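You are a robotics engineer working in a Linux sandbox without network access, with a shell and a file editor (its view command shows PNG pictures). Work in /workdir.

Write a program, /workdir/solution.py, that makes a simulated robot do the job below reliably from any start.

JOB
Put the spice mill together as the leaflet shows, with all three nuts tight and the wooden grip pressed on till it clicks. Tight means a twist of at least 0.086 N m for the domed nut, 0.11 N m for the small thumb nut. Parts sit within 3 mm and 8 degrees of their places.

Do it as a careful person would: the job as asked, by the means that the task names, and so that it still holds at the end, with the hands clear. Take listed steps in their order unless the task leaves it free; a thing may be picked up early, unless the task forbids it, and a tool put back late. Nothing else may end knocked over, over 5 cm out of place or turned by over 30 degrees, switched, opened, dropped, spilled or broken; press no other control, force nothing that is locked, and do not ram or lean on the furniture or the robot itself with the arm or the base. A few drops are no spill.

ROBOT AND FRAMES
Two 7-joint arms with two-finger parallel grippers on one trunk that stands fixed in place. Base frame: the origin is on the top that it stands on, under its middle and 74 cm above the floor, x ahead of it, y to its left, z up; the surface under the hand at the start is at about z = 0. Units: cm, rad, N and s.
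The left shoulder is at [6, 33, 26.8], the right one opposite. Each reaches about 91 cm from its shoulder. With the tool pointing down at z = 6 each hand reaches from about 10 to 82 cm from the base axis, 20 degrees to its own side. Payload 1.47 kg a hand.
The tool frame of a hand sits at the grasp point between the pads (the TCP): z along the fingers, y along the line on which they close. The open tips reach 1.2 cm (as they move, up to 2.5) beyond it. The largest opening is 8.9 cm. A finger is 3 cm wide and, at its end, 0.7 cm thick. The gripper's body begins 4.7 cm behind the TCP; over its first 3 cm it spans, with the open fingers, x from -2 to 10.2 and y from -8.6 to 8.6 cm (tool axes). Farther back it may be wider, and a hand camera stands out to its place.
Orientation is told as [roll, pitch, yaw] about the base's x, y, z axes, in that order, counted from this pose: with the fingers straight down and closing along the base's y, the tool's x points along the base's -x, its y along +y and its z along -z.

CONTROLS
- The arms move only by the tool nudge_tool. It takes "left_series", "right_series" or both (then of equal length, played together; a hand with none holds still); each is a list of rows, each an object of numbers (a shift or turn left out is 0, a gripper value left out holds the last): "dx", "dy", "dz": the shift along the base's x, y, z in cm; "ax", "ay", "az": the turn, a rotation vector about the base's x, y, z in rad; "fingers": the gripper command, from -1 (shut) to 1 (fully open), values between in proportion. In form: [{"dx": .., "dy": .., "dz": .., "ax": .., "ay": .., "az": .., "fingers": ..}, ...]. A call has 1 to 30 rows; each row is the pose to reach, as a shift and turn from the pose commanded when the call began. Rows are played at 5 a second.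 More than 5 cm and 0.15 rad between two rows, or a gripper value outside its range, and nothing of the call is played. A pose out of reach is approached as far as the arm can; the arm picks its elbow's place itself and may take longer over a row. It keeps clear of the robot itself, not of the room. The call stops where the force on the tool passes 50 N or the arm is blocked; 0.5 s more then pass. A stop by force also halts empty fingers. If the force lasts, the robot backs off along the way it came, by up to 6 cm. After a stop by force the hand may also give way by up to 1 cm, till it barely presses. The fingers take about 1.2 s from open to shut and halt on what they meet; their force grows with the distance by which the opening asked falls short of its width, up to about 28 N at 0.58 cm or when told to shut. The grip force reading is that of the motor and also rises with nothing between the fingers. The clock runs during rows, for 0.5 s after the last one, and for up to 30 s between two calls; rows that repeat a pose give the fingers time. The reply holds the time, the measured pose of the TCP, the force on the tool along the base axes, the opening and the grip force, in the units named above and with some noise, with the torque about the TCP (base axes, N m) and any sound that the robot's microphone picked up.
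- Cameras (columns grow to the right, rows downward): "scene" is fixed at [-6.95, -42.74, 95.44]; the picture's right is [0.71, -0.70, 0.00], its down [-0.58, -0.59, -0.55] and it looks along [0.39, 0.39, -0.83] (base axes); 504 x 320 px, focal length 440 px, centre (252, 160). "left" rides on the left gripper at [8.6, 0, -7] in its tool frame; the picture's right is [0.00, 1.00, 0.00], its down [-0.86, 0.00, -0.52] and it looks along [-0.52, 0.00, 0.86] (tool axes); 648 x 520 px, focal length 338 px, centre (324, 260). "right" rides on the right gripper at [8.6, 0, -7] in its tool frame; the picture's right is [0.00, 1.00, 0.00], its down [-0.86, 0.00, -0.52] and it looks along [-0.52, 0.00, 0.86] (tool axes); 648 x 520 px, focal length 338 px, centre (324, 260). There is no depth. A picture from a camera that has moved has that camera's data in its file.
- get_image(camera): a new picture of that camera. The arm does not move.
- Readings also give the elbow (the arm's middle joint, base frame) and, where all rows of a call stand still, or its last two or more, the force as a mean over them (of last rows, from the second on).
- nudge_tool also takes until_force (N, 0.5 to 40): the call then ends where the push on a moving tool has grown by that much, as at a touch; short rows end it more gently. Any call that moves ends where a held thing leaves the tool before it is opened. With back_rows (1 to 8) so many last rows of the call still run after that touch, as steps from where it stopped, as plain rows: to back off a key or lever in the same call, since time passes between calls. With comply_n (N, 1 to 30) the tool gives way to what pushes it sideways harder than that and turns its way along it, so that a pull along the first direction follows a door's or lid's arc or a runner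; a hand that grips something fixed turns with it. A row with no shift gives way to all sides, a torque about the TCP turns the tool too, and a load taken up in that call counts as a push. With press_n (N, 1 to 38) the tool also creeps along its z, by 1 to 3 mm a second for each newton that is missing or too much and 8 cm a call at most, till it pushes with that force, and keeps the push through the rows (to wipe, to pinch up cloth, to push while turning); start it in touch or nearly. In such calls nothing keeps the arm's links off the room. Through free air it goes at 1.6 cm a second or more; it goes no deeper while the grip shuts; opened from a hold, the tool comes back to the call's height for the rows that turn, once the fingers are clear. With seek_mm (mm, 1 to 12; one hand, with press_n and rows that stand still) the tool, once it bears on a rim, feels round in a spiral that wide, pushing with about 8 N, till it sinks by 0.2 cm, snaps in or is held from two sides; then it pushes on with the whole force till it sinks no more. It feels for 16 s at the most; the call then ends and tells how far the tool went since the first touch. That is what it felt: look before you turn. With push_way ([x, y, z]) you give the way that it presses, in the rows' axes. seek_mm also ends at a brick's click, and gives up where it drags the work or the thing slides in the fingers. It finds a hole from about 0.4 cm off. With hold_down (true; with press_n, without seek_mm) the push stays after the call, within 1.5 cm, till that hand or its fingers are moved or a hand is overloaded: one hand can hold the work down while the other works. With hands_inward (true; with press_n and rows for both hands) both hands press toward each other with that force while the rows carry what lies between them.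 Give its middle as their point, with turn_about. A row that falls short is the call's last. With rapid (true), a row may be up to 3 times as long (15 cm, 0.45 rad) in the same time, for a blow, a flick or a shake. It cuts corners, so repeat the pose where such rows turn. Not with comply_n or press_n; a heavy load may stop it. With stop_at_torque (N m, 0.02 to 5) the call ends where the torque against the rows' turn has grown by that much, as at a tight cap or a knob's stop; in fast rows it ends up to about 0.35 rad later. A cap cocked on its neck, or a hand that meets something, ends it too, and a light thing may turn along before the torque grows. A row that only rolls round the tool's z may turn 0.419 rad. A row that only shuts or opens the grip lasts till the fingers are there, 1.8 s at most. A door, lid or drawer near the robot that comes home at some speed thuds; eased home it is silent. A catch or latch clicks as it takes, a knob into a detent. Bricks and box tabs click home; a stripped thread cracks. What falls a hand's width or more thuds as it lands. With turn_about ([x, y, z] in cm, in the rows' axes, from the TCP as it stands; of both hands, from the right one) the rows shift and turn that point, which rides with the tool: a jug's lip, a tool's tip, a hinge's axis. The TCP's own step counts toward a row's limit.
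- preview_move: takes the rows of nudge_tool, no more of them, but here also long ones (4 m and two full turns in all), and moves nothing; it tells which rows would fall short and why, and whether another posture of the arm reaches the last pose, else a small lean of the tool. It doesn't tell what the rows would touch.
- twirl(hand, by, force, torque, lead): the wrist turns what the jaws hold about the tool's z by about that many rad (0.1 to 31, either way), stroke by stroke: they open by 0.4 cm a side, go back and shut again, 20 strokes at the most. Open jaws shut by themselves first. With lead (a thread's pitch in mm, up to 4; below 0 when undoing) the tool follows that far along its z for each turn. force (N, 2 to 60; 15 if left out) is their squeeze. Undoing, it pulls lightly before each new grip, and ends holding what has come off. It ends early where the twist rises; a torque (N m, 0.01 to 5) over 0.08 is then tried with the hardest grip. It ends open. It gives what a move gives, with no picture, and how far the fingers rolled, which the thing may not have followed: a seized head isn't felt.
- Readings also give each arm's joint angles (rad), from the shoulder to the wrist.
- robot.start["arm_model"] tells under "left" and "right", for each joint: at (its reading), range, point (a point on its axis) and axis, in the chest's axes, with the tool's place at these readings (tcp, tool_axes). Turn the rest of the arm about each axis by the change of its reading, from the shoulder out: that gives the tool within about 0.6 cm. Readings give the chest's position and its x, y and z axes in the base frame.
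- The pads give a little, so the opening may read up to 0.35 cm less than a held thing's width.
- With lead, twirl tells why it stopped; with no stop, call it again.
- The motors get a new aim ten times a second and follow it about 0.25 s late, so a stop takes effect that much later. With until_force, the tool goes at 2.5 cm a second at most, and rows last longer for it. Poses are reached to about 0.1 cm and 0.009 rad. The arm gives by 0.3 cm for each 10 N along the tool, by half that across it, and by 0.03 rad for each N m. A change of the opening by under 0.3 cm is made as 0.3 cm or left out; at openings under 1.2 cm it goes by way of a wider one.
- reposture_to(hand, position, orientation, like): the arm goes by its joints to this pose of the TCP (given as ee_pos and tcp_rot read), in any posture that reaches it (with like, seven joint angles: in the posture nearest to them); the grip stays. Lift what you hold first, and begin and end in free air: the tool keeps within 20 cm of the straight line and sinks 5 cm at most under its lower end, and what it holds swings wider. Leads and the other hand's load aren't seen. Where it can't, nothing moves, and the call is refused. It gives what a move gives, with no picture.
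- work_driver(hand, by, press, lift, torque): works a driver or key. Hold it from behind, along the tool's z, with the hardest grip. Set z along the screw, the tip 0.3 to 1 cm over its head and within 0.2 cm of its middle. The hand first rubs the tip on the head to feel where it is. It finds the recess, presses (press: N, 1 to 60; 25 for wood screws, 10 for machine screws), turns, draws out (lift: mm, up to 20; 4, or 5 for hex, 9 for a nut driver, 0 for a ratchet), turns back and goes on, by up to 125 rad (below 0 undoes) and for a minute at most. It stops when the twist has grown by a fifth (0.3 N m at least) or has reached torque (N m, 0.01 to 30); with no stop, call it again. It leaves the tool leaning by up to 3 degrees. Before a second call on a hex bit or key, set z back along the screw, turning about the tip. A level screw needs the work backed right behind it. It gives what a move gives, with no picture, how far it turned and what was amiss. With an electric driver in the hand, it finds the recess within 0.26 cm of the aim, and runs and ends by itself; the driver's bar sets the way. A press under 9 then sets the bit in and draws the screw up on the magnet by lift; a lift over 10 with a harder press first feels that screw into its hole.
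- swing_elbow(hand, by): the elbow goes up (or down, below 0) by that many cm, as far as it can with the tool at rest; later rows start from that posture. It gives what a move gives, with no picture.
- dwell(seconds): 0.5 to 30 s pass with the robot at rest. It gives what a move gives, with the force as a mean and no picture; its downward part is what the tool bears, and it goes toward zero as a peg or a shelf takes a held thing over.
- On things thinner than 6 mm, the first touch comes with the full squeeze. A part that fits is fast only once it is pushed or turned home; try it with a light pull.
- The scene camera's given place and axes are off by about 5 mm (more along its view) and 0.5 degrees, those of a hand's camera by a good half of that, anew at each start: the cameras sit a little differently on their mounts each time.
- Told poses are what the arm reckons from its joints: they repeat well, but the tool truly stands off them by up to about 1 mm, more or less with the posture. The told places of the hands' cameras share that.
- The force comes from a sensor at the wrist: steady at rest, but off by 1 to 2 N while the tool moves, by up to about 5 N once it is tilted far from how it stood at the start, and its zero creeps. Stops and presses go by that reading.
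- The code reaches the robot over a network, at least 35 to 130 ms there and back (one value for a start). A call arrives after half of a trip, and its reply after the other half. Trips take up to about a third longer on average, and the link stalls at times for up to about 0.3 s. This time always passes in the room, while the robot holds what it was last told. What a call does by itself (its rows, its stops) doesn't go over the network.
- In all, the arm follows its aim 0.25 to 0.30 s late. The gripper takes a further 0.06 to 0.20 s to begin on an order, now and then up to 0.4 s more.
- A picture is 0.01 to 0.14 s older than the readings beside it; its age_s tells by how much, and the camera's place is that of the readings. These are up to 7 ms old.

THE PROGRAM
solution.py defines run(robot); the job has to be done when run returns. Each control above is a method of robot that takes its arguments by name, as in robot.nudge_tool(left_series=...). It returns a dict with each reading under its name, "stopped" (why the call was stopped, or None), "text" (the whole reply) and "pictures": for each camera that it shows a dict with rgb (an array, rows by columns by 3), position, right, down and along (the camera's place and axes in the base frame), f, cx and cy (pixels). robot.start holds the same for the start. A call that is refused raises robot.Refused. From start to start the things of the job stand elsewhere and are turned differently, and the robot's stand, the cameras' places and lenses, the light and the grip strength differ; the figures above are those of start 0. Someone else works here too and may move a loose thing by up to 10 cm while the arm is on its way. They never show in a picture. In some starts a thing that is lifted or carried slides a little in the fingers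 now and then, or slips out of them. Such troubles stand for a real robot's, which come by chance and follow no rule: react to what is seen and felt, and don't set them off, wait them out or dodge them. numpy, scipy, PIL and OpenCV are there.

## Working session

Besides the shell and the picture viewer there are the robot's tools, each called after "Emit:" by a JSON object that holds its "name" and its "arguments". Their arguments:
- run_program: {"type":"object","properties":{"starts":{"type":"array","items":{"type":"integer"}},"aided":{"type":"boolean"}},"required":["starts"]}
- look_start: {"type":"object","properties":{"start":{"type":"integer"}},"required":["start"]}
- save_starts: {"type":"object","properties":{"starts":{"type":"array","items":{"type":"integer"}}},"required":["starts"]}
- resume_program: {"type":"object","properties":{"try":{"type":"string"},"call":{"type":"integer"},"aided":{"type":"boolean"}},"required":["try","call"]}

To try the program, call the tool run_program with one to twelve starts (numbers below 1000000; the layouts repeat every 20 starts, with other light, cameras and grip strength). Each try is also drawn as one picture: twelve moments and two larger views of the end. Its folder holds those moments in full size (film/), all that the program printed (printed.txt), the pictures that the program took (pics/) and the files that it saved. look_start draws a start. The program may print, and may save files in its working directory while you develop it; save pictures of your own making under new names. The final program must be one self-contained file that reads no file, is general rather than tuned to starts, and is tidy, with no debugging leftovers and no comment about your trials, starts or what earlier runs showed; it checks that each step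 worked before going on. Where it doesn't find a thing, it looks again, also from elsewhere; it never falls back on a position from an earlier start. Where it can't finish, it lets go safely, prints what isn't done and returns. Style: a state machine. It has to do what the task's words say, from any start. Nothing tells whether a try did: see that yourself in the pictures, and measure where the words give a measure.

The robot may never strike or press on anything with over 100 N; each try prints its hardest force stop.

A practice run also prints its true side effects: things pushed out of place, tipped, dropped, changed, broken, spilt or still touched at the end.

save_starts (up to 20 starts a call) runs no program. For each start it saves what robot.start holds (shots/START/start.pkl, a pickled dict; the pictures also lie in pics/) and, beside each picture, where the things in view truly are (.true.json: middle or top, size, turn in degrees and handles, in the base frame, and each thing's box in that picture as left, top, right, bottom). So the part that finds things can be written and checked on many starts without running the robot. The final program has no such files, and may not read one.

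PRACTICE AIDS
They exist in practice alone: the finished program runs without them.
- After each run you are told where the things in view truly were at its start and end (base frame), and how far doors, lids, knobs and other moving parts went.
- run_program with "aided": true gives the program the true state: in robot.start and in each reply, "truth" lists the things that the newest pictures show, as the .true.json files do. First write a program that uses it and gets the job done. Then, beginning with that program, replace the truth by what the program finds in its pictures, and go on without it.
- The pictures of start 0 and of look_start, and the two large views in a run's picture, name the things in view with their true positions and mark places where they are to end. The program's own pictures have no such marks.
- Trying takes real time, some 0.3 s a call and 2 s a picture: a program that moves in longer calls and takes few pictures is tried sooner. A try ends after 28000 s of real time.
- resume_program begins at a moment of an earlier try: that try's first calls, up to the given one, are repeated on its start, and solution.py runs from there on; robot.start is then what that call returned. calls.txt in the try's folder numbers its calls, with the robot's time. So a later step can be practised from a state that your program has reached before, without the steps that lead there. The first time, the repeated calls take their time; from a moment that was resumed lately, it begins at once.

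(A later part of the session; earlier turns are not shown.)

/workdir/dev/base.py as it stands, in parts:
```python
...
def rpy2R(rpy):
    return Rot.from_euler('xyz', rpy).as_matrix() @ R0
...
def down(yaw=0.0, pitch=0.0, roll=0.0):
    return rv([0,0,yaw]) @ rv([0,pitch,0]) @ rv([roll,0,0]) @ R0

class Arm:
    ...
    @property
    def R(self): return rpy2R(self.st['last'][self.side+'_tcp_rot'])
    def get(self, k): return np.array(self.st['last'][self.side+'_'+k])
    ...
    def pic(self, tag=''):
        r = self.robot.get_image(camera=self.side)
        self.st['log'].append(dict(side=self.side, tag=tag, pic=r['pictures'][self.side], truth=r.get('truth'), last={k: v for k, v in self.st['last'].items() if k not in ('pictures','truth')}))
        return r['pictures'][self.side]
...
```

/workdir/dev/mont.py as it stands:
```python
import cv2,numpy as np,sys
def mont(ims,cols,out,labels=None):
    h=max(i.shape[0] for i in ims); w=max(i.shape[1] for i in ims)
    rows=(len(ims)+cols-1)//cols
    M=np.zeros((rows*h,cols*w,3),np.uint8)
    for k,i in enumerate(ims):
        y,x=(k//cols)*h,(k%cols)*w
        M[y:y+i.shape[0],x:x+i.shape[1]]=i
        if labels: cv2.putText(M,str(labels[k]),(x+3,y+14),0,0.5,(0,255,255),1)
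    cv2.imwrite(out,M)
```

```bash
cd /workdir; cut -c1-260 runs/007_start8/printed.txt | head -48; cat > /tmp/a.py <<'EOF'
import sys; sys.path.insert(0,'dev')
from base import *
from mont import *
log=pickle.load(open('runs/007_start8/log.pkl','rb'))
sel=[e for e in log if e['tag'][-2:] in (' 0',' 1')]
mont([e['pic']['rgb'][::-1,::-1,::-1][110:410,164:484] for e in sel],6,'m1.png',[e['tag'] for e in sel])
EOF
python3 /tmp/a.py
```

```text
 t=5.8 [34.04 -5.14 31.75] [ 0.   -0.45  1.57] F [-0.6 -0.5 -0.6] T [ 0.12 -0.07 -0.04] w 8.88 0.0
cone burr t=12.6 [38.71 25.91  3.66] [0.   0.   0.01] F [-0.2 -0.5  0.5] T [ 0.05 -0.02  0.01] w 3.08 28.1
 t=19.8 [33.94  1.13 25.67] [ 0.   -0.55 -1.57] F [ 0.  -0.1 -1.4] T [-0.04  0.01 -0.01] w 3.08 27.8
 t=20.9 [33.82  1.22 25.52] [ 0.   -0.68 -1.57] F [-0.2 -0.3 -1.1] T [ 0.   -0.02  0.01] w 3.08 27.7 left hand out of reach, approached as far as the arm can: row 2 (row 2: joint 2, 7 at its end (1 is at the shoulder); short by 0.3 cm and 0.14 rad)
ring burr t=37.3 [36.49 33.55  4.12] [0.   0.   0.01] F [ 0.4 -0.8  0.1] T [0.09 0.01 0.  ] w 4.8 27.5
 t=43.8 [34.11  1.11 25.65] [ 0.   -0.55 -1.57] F [ 0.5 -0.5 -1.8] T [ 0.04  0.06 -0.04] w 4.8 27.5
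 t=44.8 [33.95  1.2  25.48] [ 0.   -0.68 -1.57] F [-0.5 -0.4 -1.8] T [ 0.02 -0.06  0.05] w 4.8 27.6 left hand out of reach, approached as far as the arm can: row 2 (row 2: joint 2, 7 at its end (1 is at the shoulder); short by 0.3 cm and 0.14 rad)
red hopper t=60.5 [23.05 32.01 21.97] [0. 0. 0.] F [ 0.2  0.  -0.2] T [0.   0.02 0.01] w 0.0 23.4
 t=65.7 [34.03  1.05 25.68] [ 0.   -0.54 -1.57] F [ 0.1 -0.1 -0.2] T [-0.02  0.02 -0.01] w 0.0 23.2
 t=66.8 [33.94  1.17 25.54] [-0.   -0.68 -1.57] F [-0.2 -0.3 -0.8] T [-0.04 -0.01  0.02] w 0.0 22.2 left hand out of reach, approached as far as the arm can: row 2 (row 2: joint 2, 7 at its end (1 is at the shoulder); short by 0.3 cm and 0.14 rad)
spice drawer t=82.0 [20.54 20.53  4.73] [ 0.  0. -0.] F [ 0.5 -0.7 -0.1] T [0.11 0.08 0.01] w 5.6 27.3
 t=88.4 [34.07  1.02 25.7 ] [-0.   -0.55 -1.57] F [ 0.2 -0.1 -0.6] T [ 0.02  0.03 -0.01] w 5.6 27.3
 t=89.4 [33.96  1.18 25.6 ] [ 0.   -0.68 -1.57] F [ 0.6 -0.2 -1. ] T [-0.03  0.09 -0.06] w 5.6 27.7 left hand out of reach, approached as far as the arm can: row 2 (row 2: joint 2, 7 at its end (1 is at the shoulder); short by 0.3 cm and 0.14 rad)
STOP t=96.5 [20.53 20.5   5.  ] [ 0.   -0.01 -0.  ] F [0.6 0.2 0.8] T [0.   0.13 0.  ] w 5.6 27.5 stopped in row 3 (left hand): the force on the tool changed by as much as was asked; the commanded pose now lies on the row's line, as far along as the tool got
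mill spindle t=105.6 [36.47 19.27 12.46] [ 0.    0.   -0.01] F [ 0.2 -0.6  0.1] T [0.08 0.03 0.01] w 1.2 28.1
 t=111.7 [34.01  3.14 29.11] [ 0.   -0.55 -1.57] F [ 0.2 -0.2 -1.3] T [ 0.03  0.02 -0.02] w 1.2 27.7
 t=112.7 [34.04  3.58 28.55] [ 0.   -0.68 -1.57] F [ 0.2  0.  -1.6] T [-0.02  0.03 -0.01] w 1.2 27.8 left hand out of reach, approached as far as the arm can: row 2 (row 2: joint 2, 7 at its end (1 is at the shoulder); short by 0.8 cm and 0.14 rad)
 t=128.2 [33.98  5.1  31.82] [-0.   -0.45 -1.56] F [ 0.  -0.2 -0.7] T [-0.01  0.01  0.  ] w 2.8 0.1
hopper cover t=135.1 [ 29.7  -31.46   5.01] [0. 0. 0.] F [ 0.2 -0.1  0.3] T [ 0.12  0.06 -0.01] w 2.32 27.8
 t=141.4 [34.06 -1.03 25.67] [-0.01 -0.55  1.57] F [-0.4 -0.8 -2.2] T [ 0.16 -0.04 -0.05] w 2.32 28.1
 t=142.4 [33.93 -1.14 25.6 ] [ 0.   -0.68  1.56] F [-0.5 -0.9 -2.5] T [ 0.2  -0.05 -0.07] w 2.32 27.7 right hand out of reach, approached as far as the arm can: row 2 (row 2: joint 2, 7 at its end (1 is at the shoulder); short by 0.4 cm and 0.14 rad)
spacer collar t=158.9 [ 38.97 -13.75   3.8 ] [ 0.  0. -0.] F [-1.3 -1.8  6.8] T [-0.13  0.03 -0.03] w 2.56 28.0
STOP t=163.0 [ 37.78 -10.79  25.96] [ 0.08 -0.11  0.34] F [ 0.  -0.2 -0.1] T [ 0.05  0.   -0.02] w 0.0 14.4 heard: thud stopped in row 3 (right hand): the held thing left the tool; the commanded pose is now the measured one
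 t=163.0 [ 37.78 -10.79  25.96] [ 0.08 -0.11  0.34] F [ 0.  -0.2 -0.1] T [ 0.05  0.   -0.02] w 0.0 14.4 heard: thud stopped in row 3 (right hand): the held thing left the tool; the commanded pose is now the measured one
 t=165.8 [34.51 -3.13 24.94] [ 0.2  -1.04  1.22] F [-0.8 -1.2 -1.1] T [ 0.24 -0.06 -0.1 ] w 0.0 14.1 right hand out of reach, approached as far as the arm can: row 11 (row 11: joint 2, 7 at its end (1 is at the shoulder); short by 0.6 cm and 0.122 rad)
STOP t=172.7 [ 38.93 -13.65   4.24] [0. 0. 0.] F [-0.3 -0.3  1.1] T [ 0.04  0.01 -0.01] w 0.0 17.6 stopped in row 4 (right hand): the force on the tool changed by as much as was asked; the commanded pose now lies on the row's line, as far along as the tool got
crank washer t=183.1 [ 17.49 -14.99   4.  ] [ 0.   -0.01 -0.01] F [ 0.1 -0.1  0.3] T [ 0.04 -0.01 -0.02] w 2.28 27.8
 t=189.5 [34.03 -1.03 25.65] [-0.   -0.55  1.57] F [-0.4 -1.  -0.8] T [ 0.18 -0.04 -0.05] w 2.28 27.7
 t=190.6 [33.96 -1.12 25.56] [ 0.01 -0.69  1.56] F [-0.4 -1.1 -0.8] T [ 0.2  -0.04 -0.05] w 2.28 28.5 right hand out of reach, approached as far as the arm can: row 2 (row 2: joint 2, 7 at its end (1 is at the shoulder); short by 0.3 cm and 0.122 rad)
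domed nut t=208.1 [ 17.51 -20.46   5.41] [0.   0.   1.57] F [-0.7 -2.6 20.6] T [-0.02  0.03 -0.01] w 0.0 22.7
STOP t=208.9 [ 17.46 -20.5    8.28] [-0.    0.    1.57] F [ 0.2 -0.1  0.1] T [ 0.01  0.03 -0.01] w 0.0 22.3 stopped in row 3 (right hand): the held thing left the tool; the commanded pose is now the measured one
 t=213.0 [34.11 -1.01 25.68] [ 0.   -0.55  1.58] F [-0.2 -0.8 -0.5] T [ 0.15 -0.03 -0.03] w 0.0 22.5
 t=214.0 [33.95 -1.12 25.59] [ 0.   -0.68  1.57] F [-0.5 -0.9 -0.7] T [ 0.17 -0.05 -0.06] w 0.0 22.4 right hand out of reach, approached as far as the arm can: row 2 (row 2: joint 2, 7 at its end (1 is at the shoulder); short by 0.3 cm and 0.14 rad)
STOP t=219.4 [ 17.47 -20.44   5.47] [0.   0.   1.57] F [-0.4  0.5  1.9] T [ 0.02  0.04 -0.02] w 0.0 22.8 right hand out of reach, approached as far as the arm can: row 4 (row 4: joint 2, 4, 7 at its end (1 is at the shoulder); short by 0.9 cm and 0.0 rad) stop
small thumb nut t=227.4 [ 17.02 -22.66  23.44] [0.   0.   1.17] F [0.4 0.2 0.3] T [-0.02  0.06 -0.01] w 0.0 20.9
 t=231.4 [34.01 -1.08 25.6 ] [-0.   -0.55  1.57] F [-0.3 -0.8 -0.7] T [ 0.16 -0.05 -0.04] w 0.0 20.3
 t=232.4 [33.88 -1.17 25.55] [-0.   -0.69  1.56] F [-0.6 -0.9 -0.8] T [ 0.19 -0.07 -0.07] w 0.0 20.2 right hand out of reach, approached as far as the arm can: row 2 (row 2: joint 2, 7 at its end (1 is at the shoulder); short by 0.3 cm and 0.122 rad)
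iron crank t=245.6 [ 35.87 -20.56   3.5 ] [0.   0.   0.19] F [-0.3  0.   0.5] T [0.04 0.02 0.  ] w 1.6 28.0
 t=252.1 [34.06 -1.06 25.67] [-0.01 -0.55  1.57] F [-0.4 -0.9 -1.6] T [ 0.16 -0.05 -0.04] w 1.6 27.5
 t=253.2 [33.96 -1.11 25.55] [-0.01 -0.69  1.56] F [-0.4 -1.  -1.5] T [ 0.16 -0.05 -0.05] w 1.6 27.7 right hand out of reach, approached as far as the arm can: row 2 (row 2: joint 2, 7 at its end (1 is at the shoulder); short by 0.3 cm and 0.122 rad)
STOP t=260.0 [ 35.84 -20.42   3.84] [ 0.01 -0.01  0.19] F [0.3 0.4 1.1] T [ 0.02  0.06 -0.02] w 0.0 22.8 stops so far: 1, the hardest at 62 N stopped in row 3 (right hand): the force on the tool passed its limit at 62 N (the readings are from after the stop); 
```

View /workdir/m1.png

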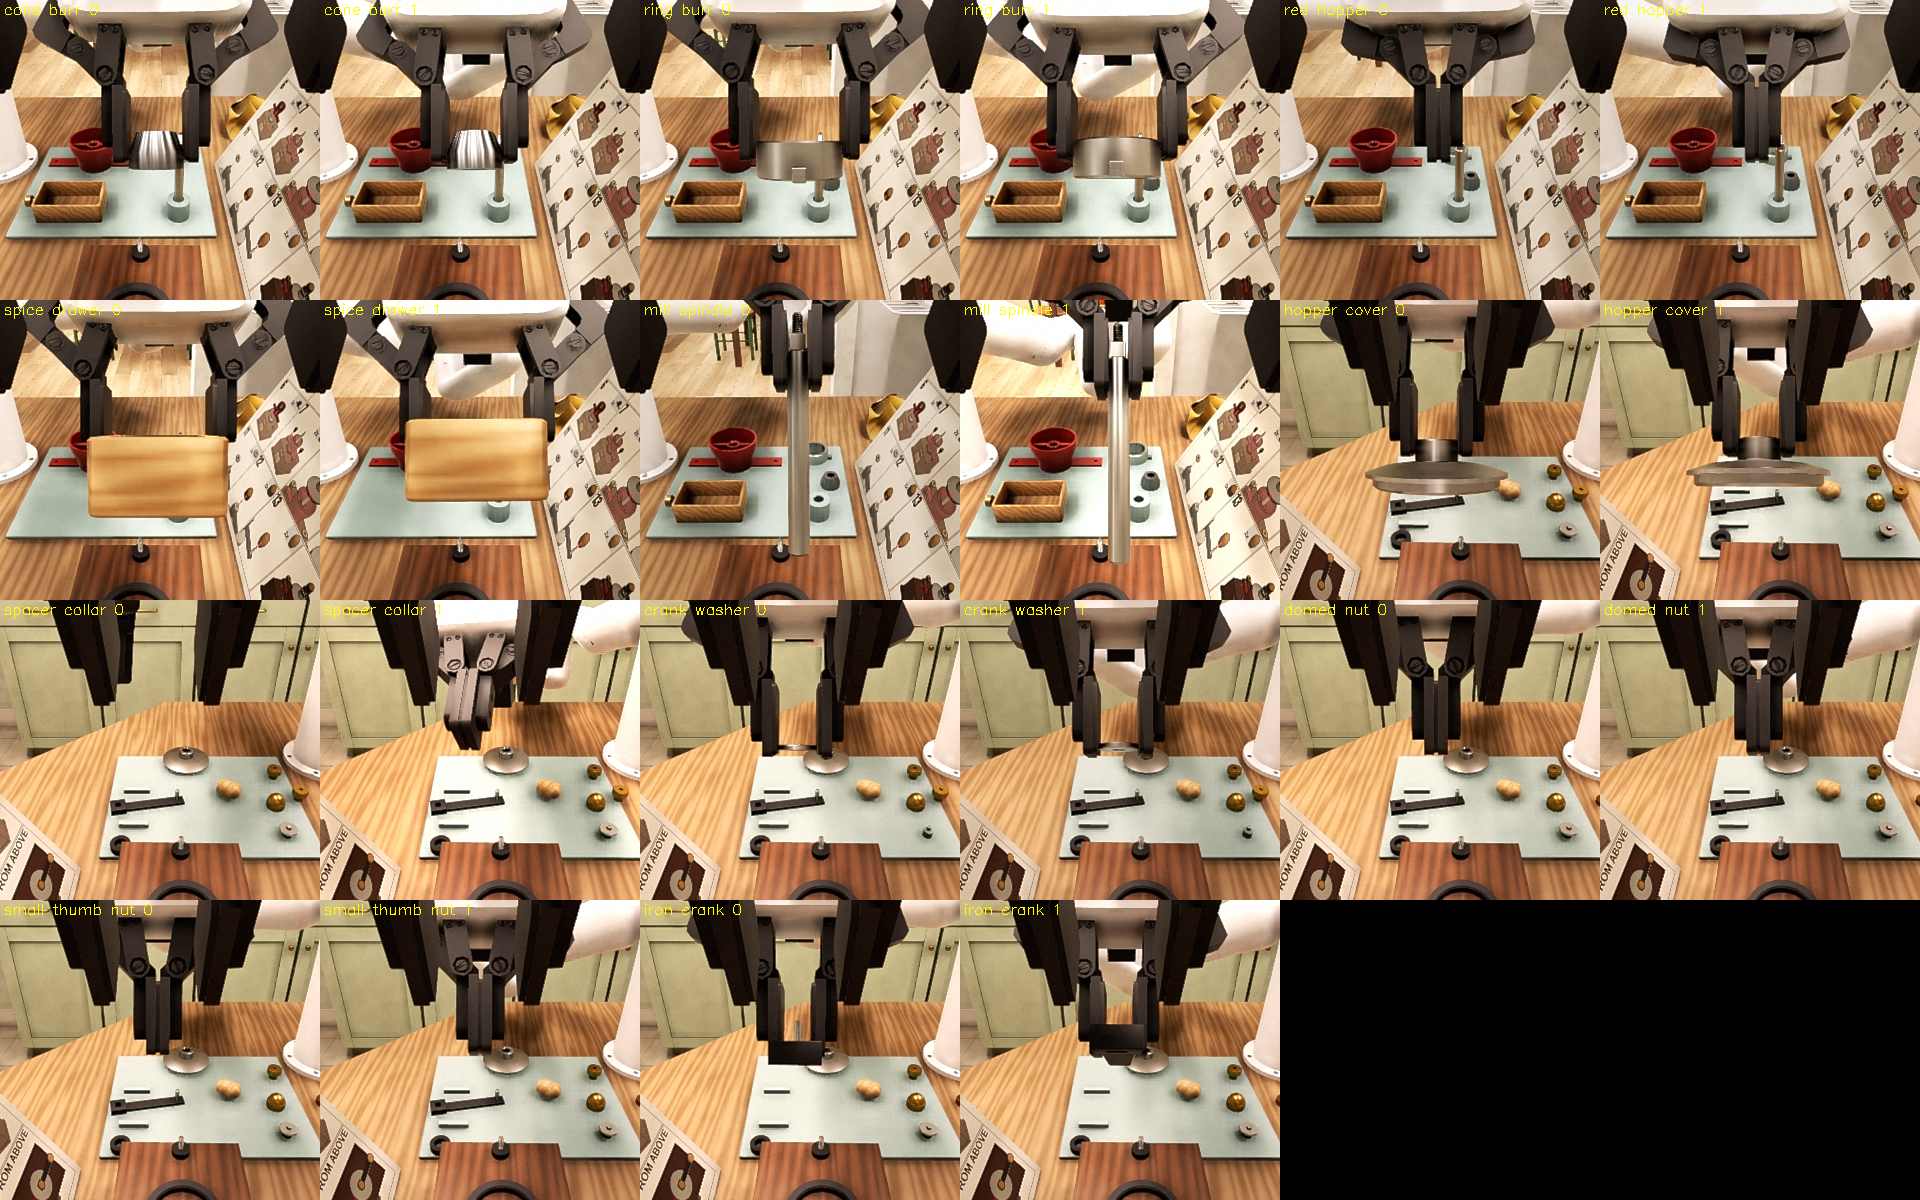

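```bash
cd /workdir; cat > dev/kin.py <<'EOF'
import sys; sys.path.insert(0,'dev')
from base import *
def skew(a): return np.array([[0,-a[2],a[1]],[a[2],0,-a[0]],[-a[1],a[0],0]])
class Kin:
    def __init__(s, start, side):
        m=start['arm_model'][side]; o=np.array(start['chest position'])
        s.q0=np.array(m['at']); s.lim=np.array(m['range']); s.pt=np.array(m['point'])+o; s.ax=np.array(m['axis']); s.ax/=np.linalg.norm(s.ax,axis=1,keepdims=True)
        s.tcp=np.array(m['tcp'])+o; s.Rt=np.array(m['tool_axes']).T
        s.K=np.array([skew(a) for a in s.ax]); s.K2=s.K@s.K
    def fk(s,q):
        d=q-s.q0
        Rs=np.eye(3)+np.sin(d)[:,None,None]*s.K+(1-np.cos(d))[:,None,None]*s.K2
        R=np.eye(3); t=np.zeros(3); P=[];A=[]
        for i in range(7):
            p=R@s.pt[i]+t; P.append(p); A.append(R@s.ax[i])
            R=R@Rs[i]; t=p-R@s.pt[i]
        return R@s.tcp+t,R@s.Rt,np.array(P),np.array(A)
    def ik(s,p,R,q,margin=0.05,it=60):
        q=q.copy()
        for _ in range(it):
            t,Rt,P,A=s.fk(q)
            e=np.r_[(p-t)/30,cv2.Rodrigues(R@Rt.T)[0].ravel()]
            if np.abs(e).max()<1e-3: return q
            J=np.r_[np.cross(A,t-P).T/30,A.T]
            for k in range(2):
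                dq=J.T@np.linalg.solve(J@J.T+1e-4*np.eye(6),e)
                blk=((q<=s.lim[:,0]+margin)&(dq<0))|((q>=s.lim[:,1]-margin)&(dq>0))
                if not blk.any(): break
                J[:,blk]=0
            q=np.clip(q+dq*min(1,0.4/np.abs(dq).max()),s.lim[:,0]+margin,s.lim[:,1]-margin)
        return None
if __name__=='__main__':
    d=pickle.load(open('shots/8/start.pkl','rb'))
    log=pickle.load(open('runs/007_start8/log.pkl','rb'))
    K={h:Kin(d,h) for h in ('left','right')}
    for e in log:
        if e['tag'].endswith('pre'):
            h=e['side']; q=np.array(e['last'][h+'_joint angles']); t,R,P,A=K[h].fk(q)
            print(e['tag'],q,t-e['last'][h+'_ee_pos'],np.array(e['last'][h+'_elbow']),np.linalg.norm(P[5]-P[1]).round(1), e['last']['text'].split('\n')[-1][:150] if 'reach' in e['last']['text'] else '')
    rng=np.random.default_rng(0)
    k=K['left']
    for z in (4,10,20):
      for r in (12,14,16,18,20,22):
        sol=[k.ik(np.array([6+r,33,z]),down(),np.clip(k.q0+rng.normal(0,0.8,7),k.lim[:,0],k.lim[:,1])) for _ in range(20)]
        sol=[x for x in sol if x is not None]
        print(z,r,len(sol), min(sol,key=lambda q:np.abs(q-k.q0)[:6].sum()) if sol else '')
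EOF
python3 dev/kin.py
```

```text
cone burr pre [ 0.58 -0.18 -0.39  2.72 -0.12  0.59 -2.84] [-0.03 -0.06 -0.02] [ 6.78 34.9  56.49] 26.5 
ring burr pre [ 1.42 -1.7  -1.34  2.68 -1.42  1.78 -2.19] [0.01 0.02 0.04] [ 6.79 62.59 24.2 ] 27.6 
red hopper pre [ 1.35 -1.7  -0.63  2.77 -0.69  1.99 -2.02] [ 0.   -0.01 -0.01] [ 2.49 62.59 27.31] 24.8 chest axes: [[1.0, 0.0, 0.0], [0.0, 1.0, 0.0], [0.0, 0.0, 1.0]]
spice drawer pre [ 1.47 -1.31 -1.02  3.08 -1.01  1.34 -1.72] [-0.   -0.01  0.01] [ 7.59 60.87 36.91] 15.7 
mill spindle pre [ 1.93 -1.38 -1.14  2.49 -1.11  1.67 -1.8 ] [ 0.01  0.01 -0.02] [20.3  57.9  34.39] 32.8 
hopper cover pre [ 1.27 -1.69 -1.25  2.88 -1.29  1.76 -2.12] [ 0.03 -0.03  0.02] [  2.1  -62.51  25.1 ] 21.6 
spacer collar pre [ 2.12 -1.13 -1.5   2.44 -1.23  1.28 -1.76] [ 0.03 -0.09 -0.02] [ 24.2  -52.8   39.61] 34.1 
crank washer pre [ 1.81 -1.11 -1.05  3.02 -0.99  1.17 -1.45] [-0.04 -0.01 -0.01] [ 16.3  -56.32  42.2 ] 17.4 
domed nut pre [ 1.72 -1.87 -1.24  3.12 -1.25  1.89 -3.02] [ 0.01 -0.04  0.02] [ 15.11 -60.51  19.7 ] 14.6 
small thumb nut pre [ 1.97 -1.66 -0.54  2.77 -0.58  1.98 -2.54] [-0.03 -0.04 -0.03] [ 19.99 -59.2   28.6 ] 24.9 chest axes: [[1.0, 0.0, 0.0], [0.0, 1.0, 0.0], [0.0, 0.0, 1.0]]
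iron crank pre [ 1.84 -1.44 -1.4   2.63 -1.35  1.54 -1.99] [-0.03  0.02  0.02] [ 18.7  -59.5   31.69] 28.9 
4 12 0 
4 14 1 [-1.45 -0.59  1.06  3.   -2.24 -0.67 -1.25]
4 16 0 
4 18 0 
4 20 18 [ 0.7  -0.86 -1.09  3.11 -1.07  0.88 -2.48]
4 22 16 [ 0.27 -0.48 -0.41  3.11 -0.39  0.51 -2.9 ]
10 12 0 
10 14 0 
10 16 20 [ 0.91 -1.91 -1.08  3.11 -1.09  1.93 -2.26]
10 18 17 [ 0.64 -1.32 -0.85  3.11 -0.84  1.35 -2.52]
10 20 16 [ 0.18 -0.91 -0.25  3.11 -0.25  0.94 -2.97]
10 22 18 [ 0.16 -0.77 -0.21  3.05 -0.2   0.85 -3.  ]
20 12 18 [ 0.16 -1.52 -0.1   2.99 -0.1   1.67 -3.  ]
20 14 18 [ 0.16 -1.4  -0.11  2.97 -0.11  1.57 -3.  ]
20 16 18 [ 0.25 -1.29 -0.19  2.94 -0.18  1.49 -2.93]
20 18 18 [ 0.17 -1.16 -0.14  2.91 -0.13  1.39 -3.  ]
20 20 18 [ 0.18 -1.05 -0.15  2.87 -0.13  1.32 -3.  ]
20 22 18 [ 0.19 -0.95 -0.16  2.83 -0.14  1.25 -3.  ]/workdir/dev/kin.py:30: RuntimeWarning: divide by zero encountered in scalar divide
  q=np.clip(q+dq*min(1,0.4/np.abs(dq).max()),s.lim[:,0]+margin,s.lim[:,1]-margin)
```

```bash
cd /workdir; cat > dev/shape.py <<'EOF'
import numpy as np, cv2
from scipy.spatial.transform import Rotation as Rot

def rv(v): return cv2.Rodrigues(np.asarray(v, float))[0]
def unit(v):
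    v = np.asarray(v, float)
    return v / np.maximum(np.linalg.norm(v, axis=-1, keepdims=True), 1e-12)

class Turned:
    """A solid of revolution: its (r, z) outline runs anticlockwise; its axis is parallel to z or to x."""
    CELL = 0.02
    def __init__(self, outline, at=(0, 0, 0), along_x=False):
        self.o = np.array(outline, float)
        self.at = np.array(at, float)
        self.R = rv([0, np.pi/2, 0]) if along_x else np.eye(3)
        d = np.roll(self.o, -1, 0) - self.o
        self.length = np.linalg.norm(d, axis=1)
        self.normal = unit(np.c_[d[:, 1], -d[:, 0]])
        self.z0 = self.o[:, 1].min() - 2*self.CELL
        size = (self.o.max(0) - [0, self.z0]) / self.CELL + 4
        self.map = np.zeros((int(size[1]), int(size[0])), np.uint8)
        cv2.fillPoly(self.map, [np.round((self.o - [0, self.z0]) / self.CELL * 16).astype(np.int32)], 1, shift=4)
    def inside(self, P):
        P = (P - self.at) @ self.R
        r = np.minimum(np.hypot(P[..., 0], P[..., 1]) / self.CELL + 0.5, self.map.shape[1] - 1).astype(int)
        z = np.clip((P[..., 2] - self.z0) / self.CELL + 0.5, 0, self.map.shape[0] - 1).astype(int)
        return self.map[z, r] > 0
    def edges(self, eye, gap):
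        e = (eye - self.at) @ self.R
        rho, phi = np.hypot(e[0], e[1]), np.arctan2(e[1], e[0])
        out = []
        for i, (r, z) in enumerate(self.o):
            n0, n1 = self.normal[i - 1], self.normal[i]
            if r > 0:
                a = phi + np.linspace(0, 2*np.pi, max(8, int(2*np.pi*r/gap)), endpoint=False)
                f0, f1 = (n[0]*(rho*np.cos(a - phi) - r) + n[1]*(e[2] - z) > 0 for n in (n0, n1))
                convex = n0[0]*n1[1] - n0[1]*n1[0] > 0
                keep = (f0 | f1) if n0 @ n1 < 0.72 else (f0 != f1) & convex
                c, s, m = np.cos(a[keep]), np.sin(a[keep]), unit(n0 + n1)
                out.append(np.c_[r*c, r*s, z + 0*c, -s, c, 0*c, m[0]*c, m[0]*s, m[1] + 0*c, (f0 != f1)[keep]])
            k = (n1[0]*r - n1[1]*(e[2] - z)) / (n1[0]*rho + 1e-9)
            if n1[0] > 0.05 and abs(k) < 1:
                r1, z1 = self.o[(i + 1) % len(self.o)]
                n = max(1, int(round(self.length[i]/gap)))
                t = (np.arange(n) + 0.5) / n
                for a in (phi + np.arccos(k), phi - np.arccos(k)):
                    c, s = np.cos(a), np.sin(a)
                    rest = [-n1[1]*c, -n1[1]*s, n1[0], n1[0]*c, n1[0]*s, n1[1], 1]
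                    out.append(np.c_[(r + (r1 - r)*t)*c, (r + (r1 - r)*t)*s, z + (z1 - z)*t, np.tile(rest, (n, 1))])
        E = np.vstack(out)
        return np.c_[E[:, :3] @ self.R.T + self.at, E[:, 3:6] @ self.R.T, E[:, 6:9] @ self.R.T, E[:, 9]]

class Block:
    def __init__(self, xs, ys, zs):
        self.lo, self.hi = np.array([sorted(xs), sorted(ys), sorted(zs)], float).T
    def inside(self, P):
        return ((P > self.lo) & (P < self.hi)).all(-1)
    def edges(self, eye, gap, hollow=False):
        out = []
        for k in range(3):
            i, j = (k + 1) % 3, (k + 2) % 3
            n = max(1, int(round((self.hi[k] - self.lo[k]) / gap)))
            for si in (-1, 1):
                for sj in (-1, 1):
                    E = np.zeros((n, 10))
                    E[:, k] = self.lo[k] + (self.hi[k] - self.lo[k]) * (np.arange(n) + 0.5) / n
                    E[:, i], E[:, j] = (self.hi if si > 0 else self.lo)[i], (self.hi if sj > 0 else self.lo)[j]
                    fi, fj = si*(eye[i] - E[0, i]) > 0, sj*(eye[j] - E[0, j]) > 0
                    E[:, 3 + k], E[:, 6 + i], E[:, 6 + j], E[:, 9] = 1, si*0.707, sj*0.707, fi != fj
                    if hollow:
                        E[:, 6:9] *= -1
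                        E[:, 9] = 0
                    if fi or fj or hollow:
                        out.append(E)
        return np.vstack(out) if out else np.zeros((0, 10))

class Shape:
    def __init__(self, solids, cuts=(), gap=0.25, reach=4.0):
        self.solids, self.cuts, self.gap = solids, cuts, gap
        self.steps = np.cumsum(np.linspace(0.04, reach/16, 30))
    def inside(self, P):
        hit = np.zeros(P.shape[:-1], bool)
        for s in self.solids: hit |= s.inside(P)
        for s in self.cuts: hit &= ~s.inside(P)
        return hit
    def edges(self, eye):
        E = np.vstack([s.edges(eye, self.gap) for s in self.solids] + [s.edges(eye, self.gap, True) for s in self.cuts])
        P, N = E[:, :3], E[:, 6:9]
        E = E[self.inside(P - 0.06*N) & ~self.inside(P + 0.04*N)]
        P, N = E[:, :3], E[:, 6:9]
        ray = (P + 0.04*N)[:, None] + unit(eye - P)[:, None] * self.steps[:, None]
        return E[~self.inside(ray).any(1)]

class View:
    def __init__(self, pic, cal=np.zeros(6)):
        R = np.array([pic['right'], pic['down'], pic['along']], float).T
        self.eye = np.array(pic['position']) + R @ cal[:3]
        self.R = R @ rv(cal[3:])
        self.f, self.c = pic['f'], np.array([pic['cx'], pic['cy']]) - 0.5
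        self.rgb = pic['rgb']
        self.tone = cv2.GaussianBlur(np.sqrt(self.rgb.astype(np.float32) + 6), (0, 0), 0.7)
    def project(self, P):
        Q = (P - self.eye) @ self.R
        return self.f * Q[..., :2] / np.maximum(Q[..., 2:], 0.1) + self.c
    def ray(self, uv):
        a = (np.asarray(uv, float) - self.c) / self.f
        return np.concatenate([a, np.ones(a.shape[:-1] + (1,))], -1) @ self.R.T
    def on_level(self, uv, z):
        d = self.ray(uv)
        return self.eye + d * (z - self.eye[2]) / d[..., 2:]

def overlay(view, shape, R, t, size=360, margin=1.25, dots=True):
    E = shape.edges((view.eye - t) @ R)
    uv = view.project(E[:, :3] @ R.T + t)
    c = (uv.min(0) + uv.max(0))/2; s = size / ((uv.max(0) - uv.min(0)).max() * margin)
    M = np.array([[-s, 0, size/2 + s*c[0]], [0, -s, size/2 + s*c[1]]])
    im = cv2.warpAffine(view.rgb, M, (size, size), flags=cv2.INTER_CUBIC)[:, :, ::-1].copy()
    if dots:
        for p, e in zip(uv @ M[:, :2].T + M[:, 2], E):
            cv2.circle(im, tuple(np.round(p*16).astype(int)), 16, (0, 255, 0) if e[9] else (255, 0, 255), -1, cv2.LINE_AA, 4)
    return im
EOF
cat > /tmp/a.py <<'EOF'
import sys; sys.path.insert(0,'dev')
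from base import *
from shape import *
from mont import *
import glob
log=pickle.load(open('runs/007_start8/log.pkl','rb'))
# rectified side views: plane through the tool axis and tool y
ims=[];labs=[]
for tag,zc,half in [('cone burr 1',2,2.2),('ring burr 1',2.5,3),('hopper cover 1',3,4.2),('mill spindle 0',0,2.2),('mill spindle 1',10.5,2.2),('iron crank 0',2,2.2)]:
    e=[e for e in log if e['tag']==tag][0]
    h='left' if e['side']=='right' else 'right'
    p=np.array(e['last'][h+'_ee_pos']); R=rpy2R(e['last'][h+'_tcp_rot'])
    v=View(e['pic']); n=480
    g=np.linspace(-half,half,n); Y,Z=np.meshgrid(g,g+zc)
    uv=v.project(p+Y[...,None]*R[:,1]+Z[...,None]*R[:,2]).astype(np.float32)
    im=cv2.remap(v.rgb,uv[...,0],uv[...,1],cv2.INTER_CUBIC)[:,:,::-1].copy()
    im=(255*(im/255)**0.7).astype(np.uint8)
    for k in np.arange(-20,20,0.5):
        a=int((k-zc+half)/(2*half)*n); cv2.line(im,(0,a),(12,a),(0,255,0),1); cv2.putText(im,str(k),(14,a+4),0,0.4,(0,255,0))
        a=int((k+half)/(2*half)*n); cv2.line(im,(a,n-12),(a,n),(0,255,0),1)
    ims.append(im); labs.append(tag+str((R.T@(v.eye-p)).round(1)))
mont(ims,3,'m1.png',labs)
EOF
python3 /tmp/a.py
```

```text
(no output)
```

View /workdir/m1.png

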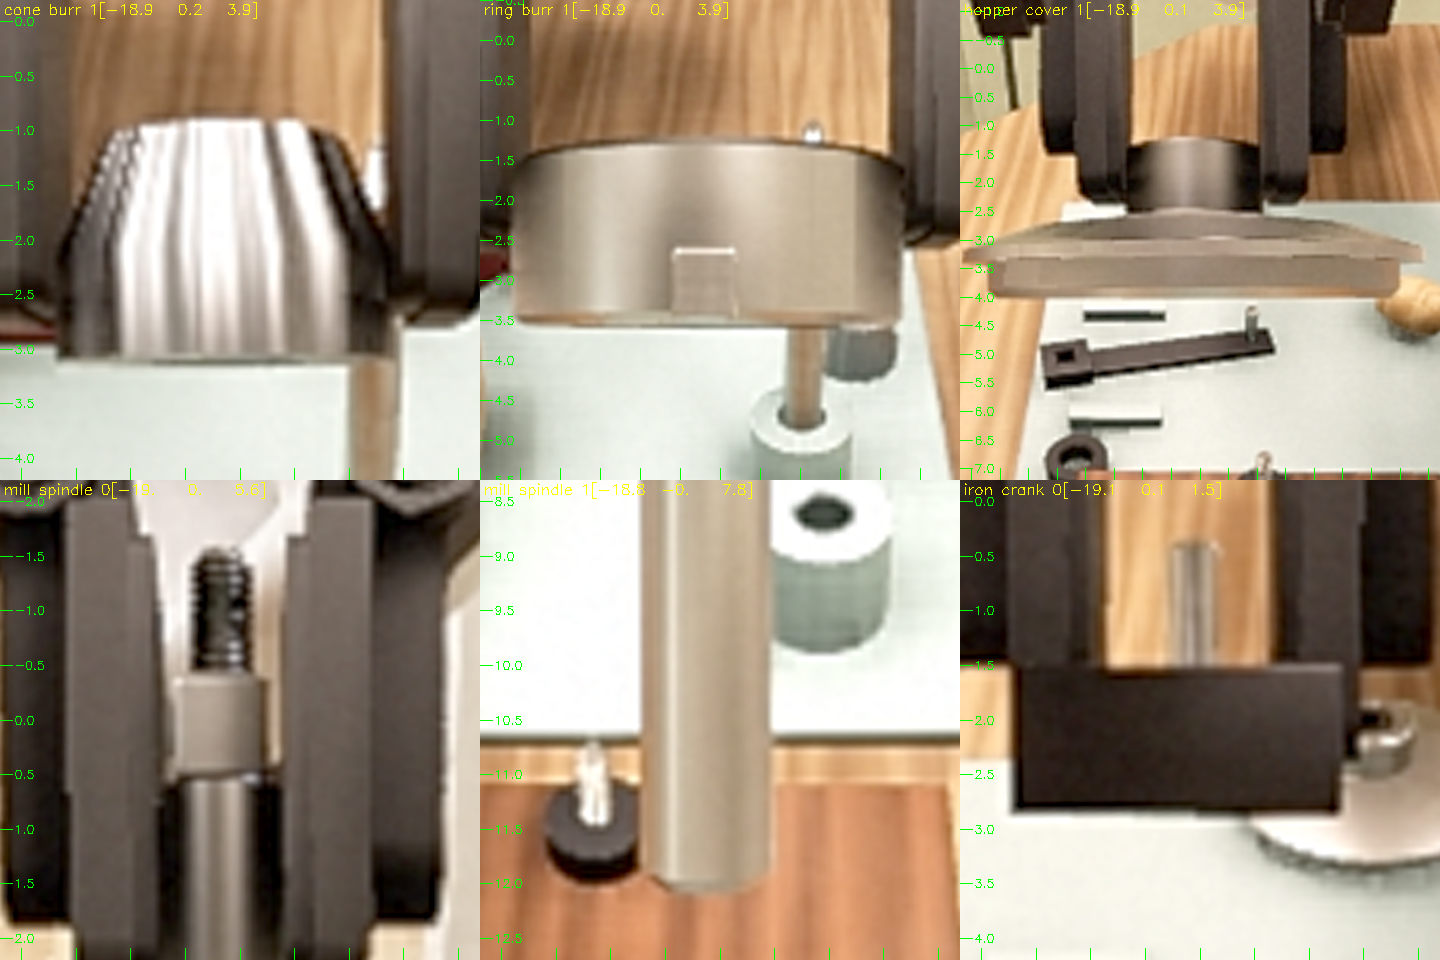

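```bash
cd /workdir; cat >> dev/shape.py <<'EOF'

def sample(img, uv):
    uv = uv.astype(np.float32)
    return cv2.remap(img, uv[..., 0], uv[..., 1], cv2.INTER_LINEAR, borderMode=cv2.BORDER_REPLICATE)

def outline(shape, view, R, t):
    E = shape.edges((view.eye - t) @ R)
    P = E[:, :3] @ R.T + t
    uv = view.project(P)
    d = view.project(P + 0.01 * E[:, 3:6] @ R.T) - uv
    ok = (uv > 4).all(1) & (uv < np.array(view.rgb.shape[1::-1]) - 5).all(1)
    size = np.linalg.norm(d, axis=1) * np.linalg.norm(P - view.eye, axis=1) / (0.01*view.f)
    ok &= size > 0.25
    n = unit(d[:, ::-1] * [1, -1])
    n *= np.where(((view.project(P + 0.01 * E[:, 6:9] @ R.T) - uv) * n).sum(1) < 0, -1, 1)[:, None]
    return P[ok], uv[ok], n[ok], E[ok, 9] > 0, np.minimum(size[ok], 1)

def refine(shape, views, R, t, spans=(5, 3, 2, 1.5), stiff=(0.05,)*6):
    R0, t0 = R, t
    for span in spans:
        H, b = np.diag(np.array(stiff, float)**2), np.zeros(6)
        b -= H @ np.r_[t - t0, cv2.Rodrigues(R @ R0.T)[0].ravel()]
        rows = []
        for v in views:
            P, uv, n, rim, size = outline(shape, v, R, t)
            if len(P) < 3: continue
            s = np.arange(-span - 1, span + 1.01, 0.5)
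            prof = sample(v.tone, uv[:, None] + n[:, None] * s[:, None])
            g = np.linalg.norm(prof[:, 2:] - prof[:, :-2], axis=2)
            s = s[1:-1]
            peak = (g[:, 1:-1] >= g[:, :-2]) & (g[:, 1:-1] > g[:, 2:])
            merit = peak * np.sqrt(g[:, 1:-1]) * np.exp(-0.5*(s[1:-1]/(0.8*span))**2)
            k = merit.argmax(1) + 1; i = np.arange(len(k))
            g0, g1, g2 = g[i, k-1], g[i, k], g[i, k+1]
            off = s[k] + 0.25*(g0 - g2)/np.minimum(g0 - 2*g1 + g2, -1e-6)
            w = (merit.max(1) > 0) * size * g1**2/(g1**2 + 0.8**2)
            Q = (P - v.eye) @ v.R
            J = (np.c_[n, -(n*Q[:, :2]).sum(1)/Q[:, 2]] * v.f / Q[:, 2:]) @ v.R.T
            rows.append(np.c_[J, np.cross(P - t, J), np.where(w > 0, off, 0), w])
        if not rows: break
        A = np.vstack(rows); J, r, w0 = A[:, :6], A[:, 6], A[:, 7]
        x = np.zeros(6)
        for c in (1.0, 0.6, 0.35, 0.35):
            w = w0 / (1 + ((r - J @ x)/(c*span))**2)**2
            x = np.linalg.solve(H + (J.T*w) @ J, b + (J.T*w) @ r)
        R, t = rv(x[3:]) @ R, t + x[:3]
    return R, t

def strength(shape, views, R, t):
    out = []
    for v in views:
        P, uv, n, rim, size = outline(shape, v, R, t)
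        prof = sample(v.tone, uv[:, None] + n[:, None] * np.array([-0.6, 0.6])[:, None])
        g = np.linalg.norm(prof[:, 1] - prof[:, 0], axis=1)
        out.append((size*g/(g + 3)).sum()/size.sum())
    return np.mean(out)
EOF
cat > dev/dims.py <<'EOF'
import sys; sys.path.insert(0,'dev')
from base import *
from shape import *
from mont import *
import glob
def loadpic(f):
    p=json.load(open(f[:-4]+'.json')); p['rgb']=cv2.imread(f)[:,:,::-1].copy(); return p
CAL={'left':np.array([0.085,-0.13,-0.02,-0.0013,0.002,-0.0007]),'right':np.array([0.2,0.22,0.4,0.0017,0.004,0.001])}
def V5(n):
    f=glob.glob(f'runs/005_start0/pics/{n:03d}_*.png')[0]
    return View(loadpic(f),CAL['left' if 'left' in f else 'right'])
def tube(ri,ro,z0,z1,**k): return Turned([(ri,z0),(ro,z0),(ro,z1),(ri,z1)],**k)
def fitdims(make,d,items,free,rounds=3):
    for it in range(rounds):
        sh=make(**d)
        for x in items: x[1],x[2]=refine(sh,x[0],x[1],x[2],spans=(5,3,2,1.5) if it==0 else (2,1.5))
        for k in free:
            cand=d[k]+np.array([-4,-3,-2,-1,0,1,2,3,4])*(0.05 if it==0 else 0.015)
            sc=[np.mean([strength(make(**{**d,k:c}),x[0],x[1],x[2]) for x in items]) for c in cand]
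            d[k]=round(float(cand[np.argmax(sc)]),3)
    print(make.__name__,d,[ (x[2].round(2),x[1][:,2].round(2),round(np.degrees(np.arctan2(x[1][1,0],x[1][0,0])),1)) for x in items])
    return make(**d)
def Z(a): return rv([0,0,np.radians(a)])
if __name__=='__main__':
    ims=[]
    def box(hx,hy,top,ri,ro,hs,slot,rh,sy,rp,hp,ow,o0,o1,pl):
        return Shape([Block((-hx,hx),(-hy,hy),(0,top)),Block((-6.5,6.5),(-8.8,8.8),(0,pl)),tube(ri,ro,top-0.1,top+hs)]+
          [Turned([(0,top-.1),(rp,top-.1),(rp,top+hp),(.3,top+hp),(.3,9.5),(0,9.5)],at=(0,s*sy,0)) for s in (-1,1)],
          [Block((-4,4),(-slot,slot),(top,top+2)),Block((-7,4),(-ow,ow),(o0,o1)),Block((-.01,.01),(-.01,.01),(0,.01))],gap=0.3,reach=16)
    log=pickle.load(open('runs/006_start0/log.pkl','rb'))
    vs=[V5(n) for n in (3,5,8,12)]+[View(log[i]['pic'],CAL[log[i]['side']]) for i in (1,2,3,9,10,11)]
    it=[[vs,Z(2),np.array([38.5,3.7,0])]]
    d=dict(hx=6,hy=8.3,top=7.2,ri=2.5,ro=3.2,hs=0.7,slot=0.4,rh=0.65,sy=6.8,rp=1.0,hp=0.8,ow=3,o0=1.0,o1=4.4,pl=1.0)
    sh=fitdims(box,d,it,[k for k in d if k!='rh'],4)
    ims=[overlay(v,sh,*it[0][1:],size=640,margin=1.05) for v in (vs[0],vs[1],vs[2],vs[-1])]
    mont(ims,2,'m1.png')
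EOF
time python3 dev/dims.py
```

```text
box {'hx': 6.015, 'hy': 8.17, 'top': 7.17, 'ri': 2.58, 'ro': 3.22, 'hs': 0.72, 'slot': 0.5, 'rh': 0.65, 'sy': 6.83, 'rp': 0.885, 'hp': 0.755, 'ow': 3.2, 'o0': 1.305, 'o1': 4.37, 'pl': 1.26} [(array([38.44,  3.54,  0.06]), array([0., 0., 1.]), np.float64(2.5))]
real	0m44.471s
user	0m44.531s
sys	0m0.113s
```

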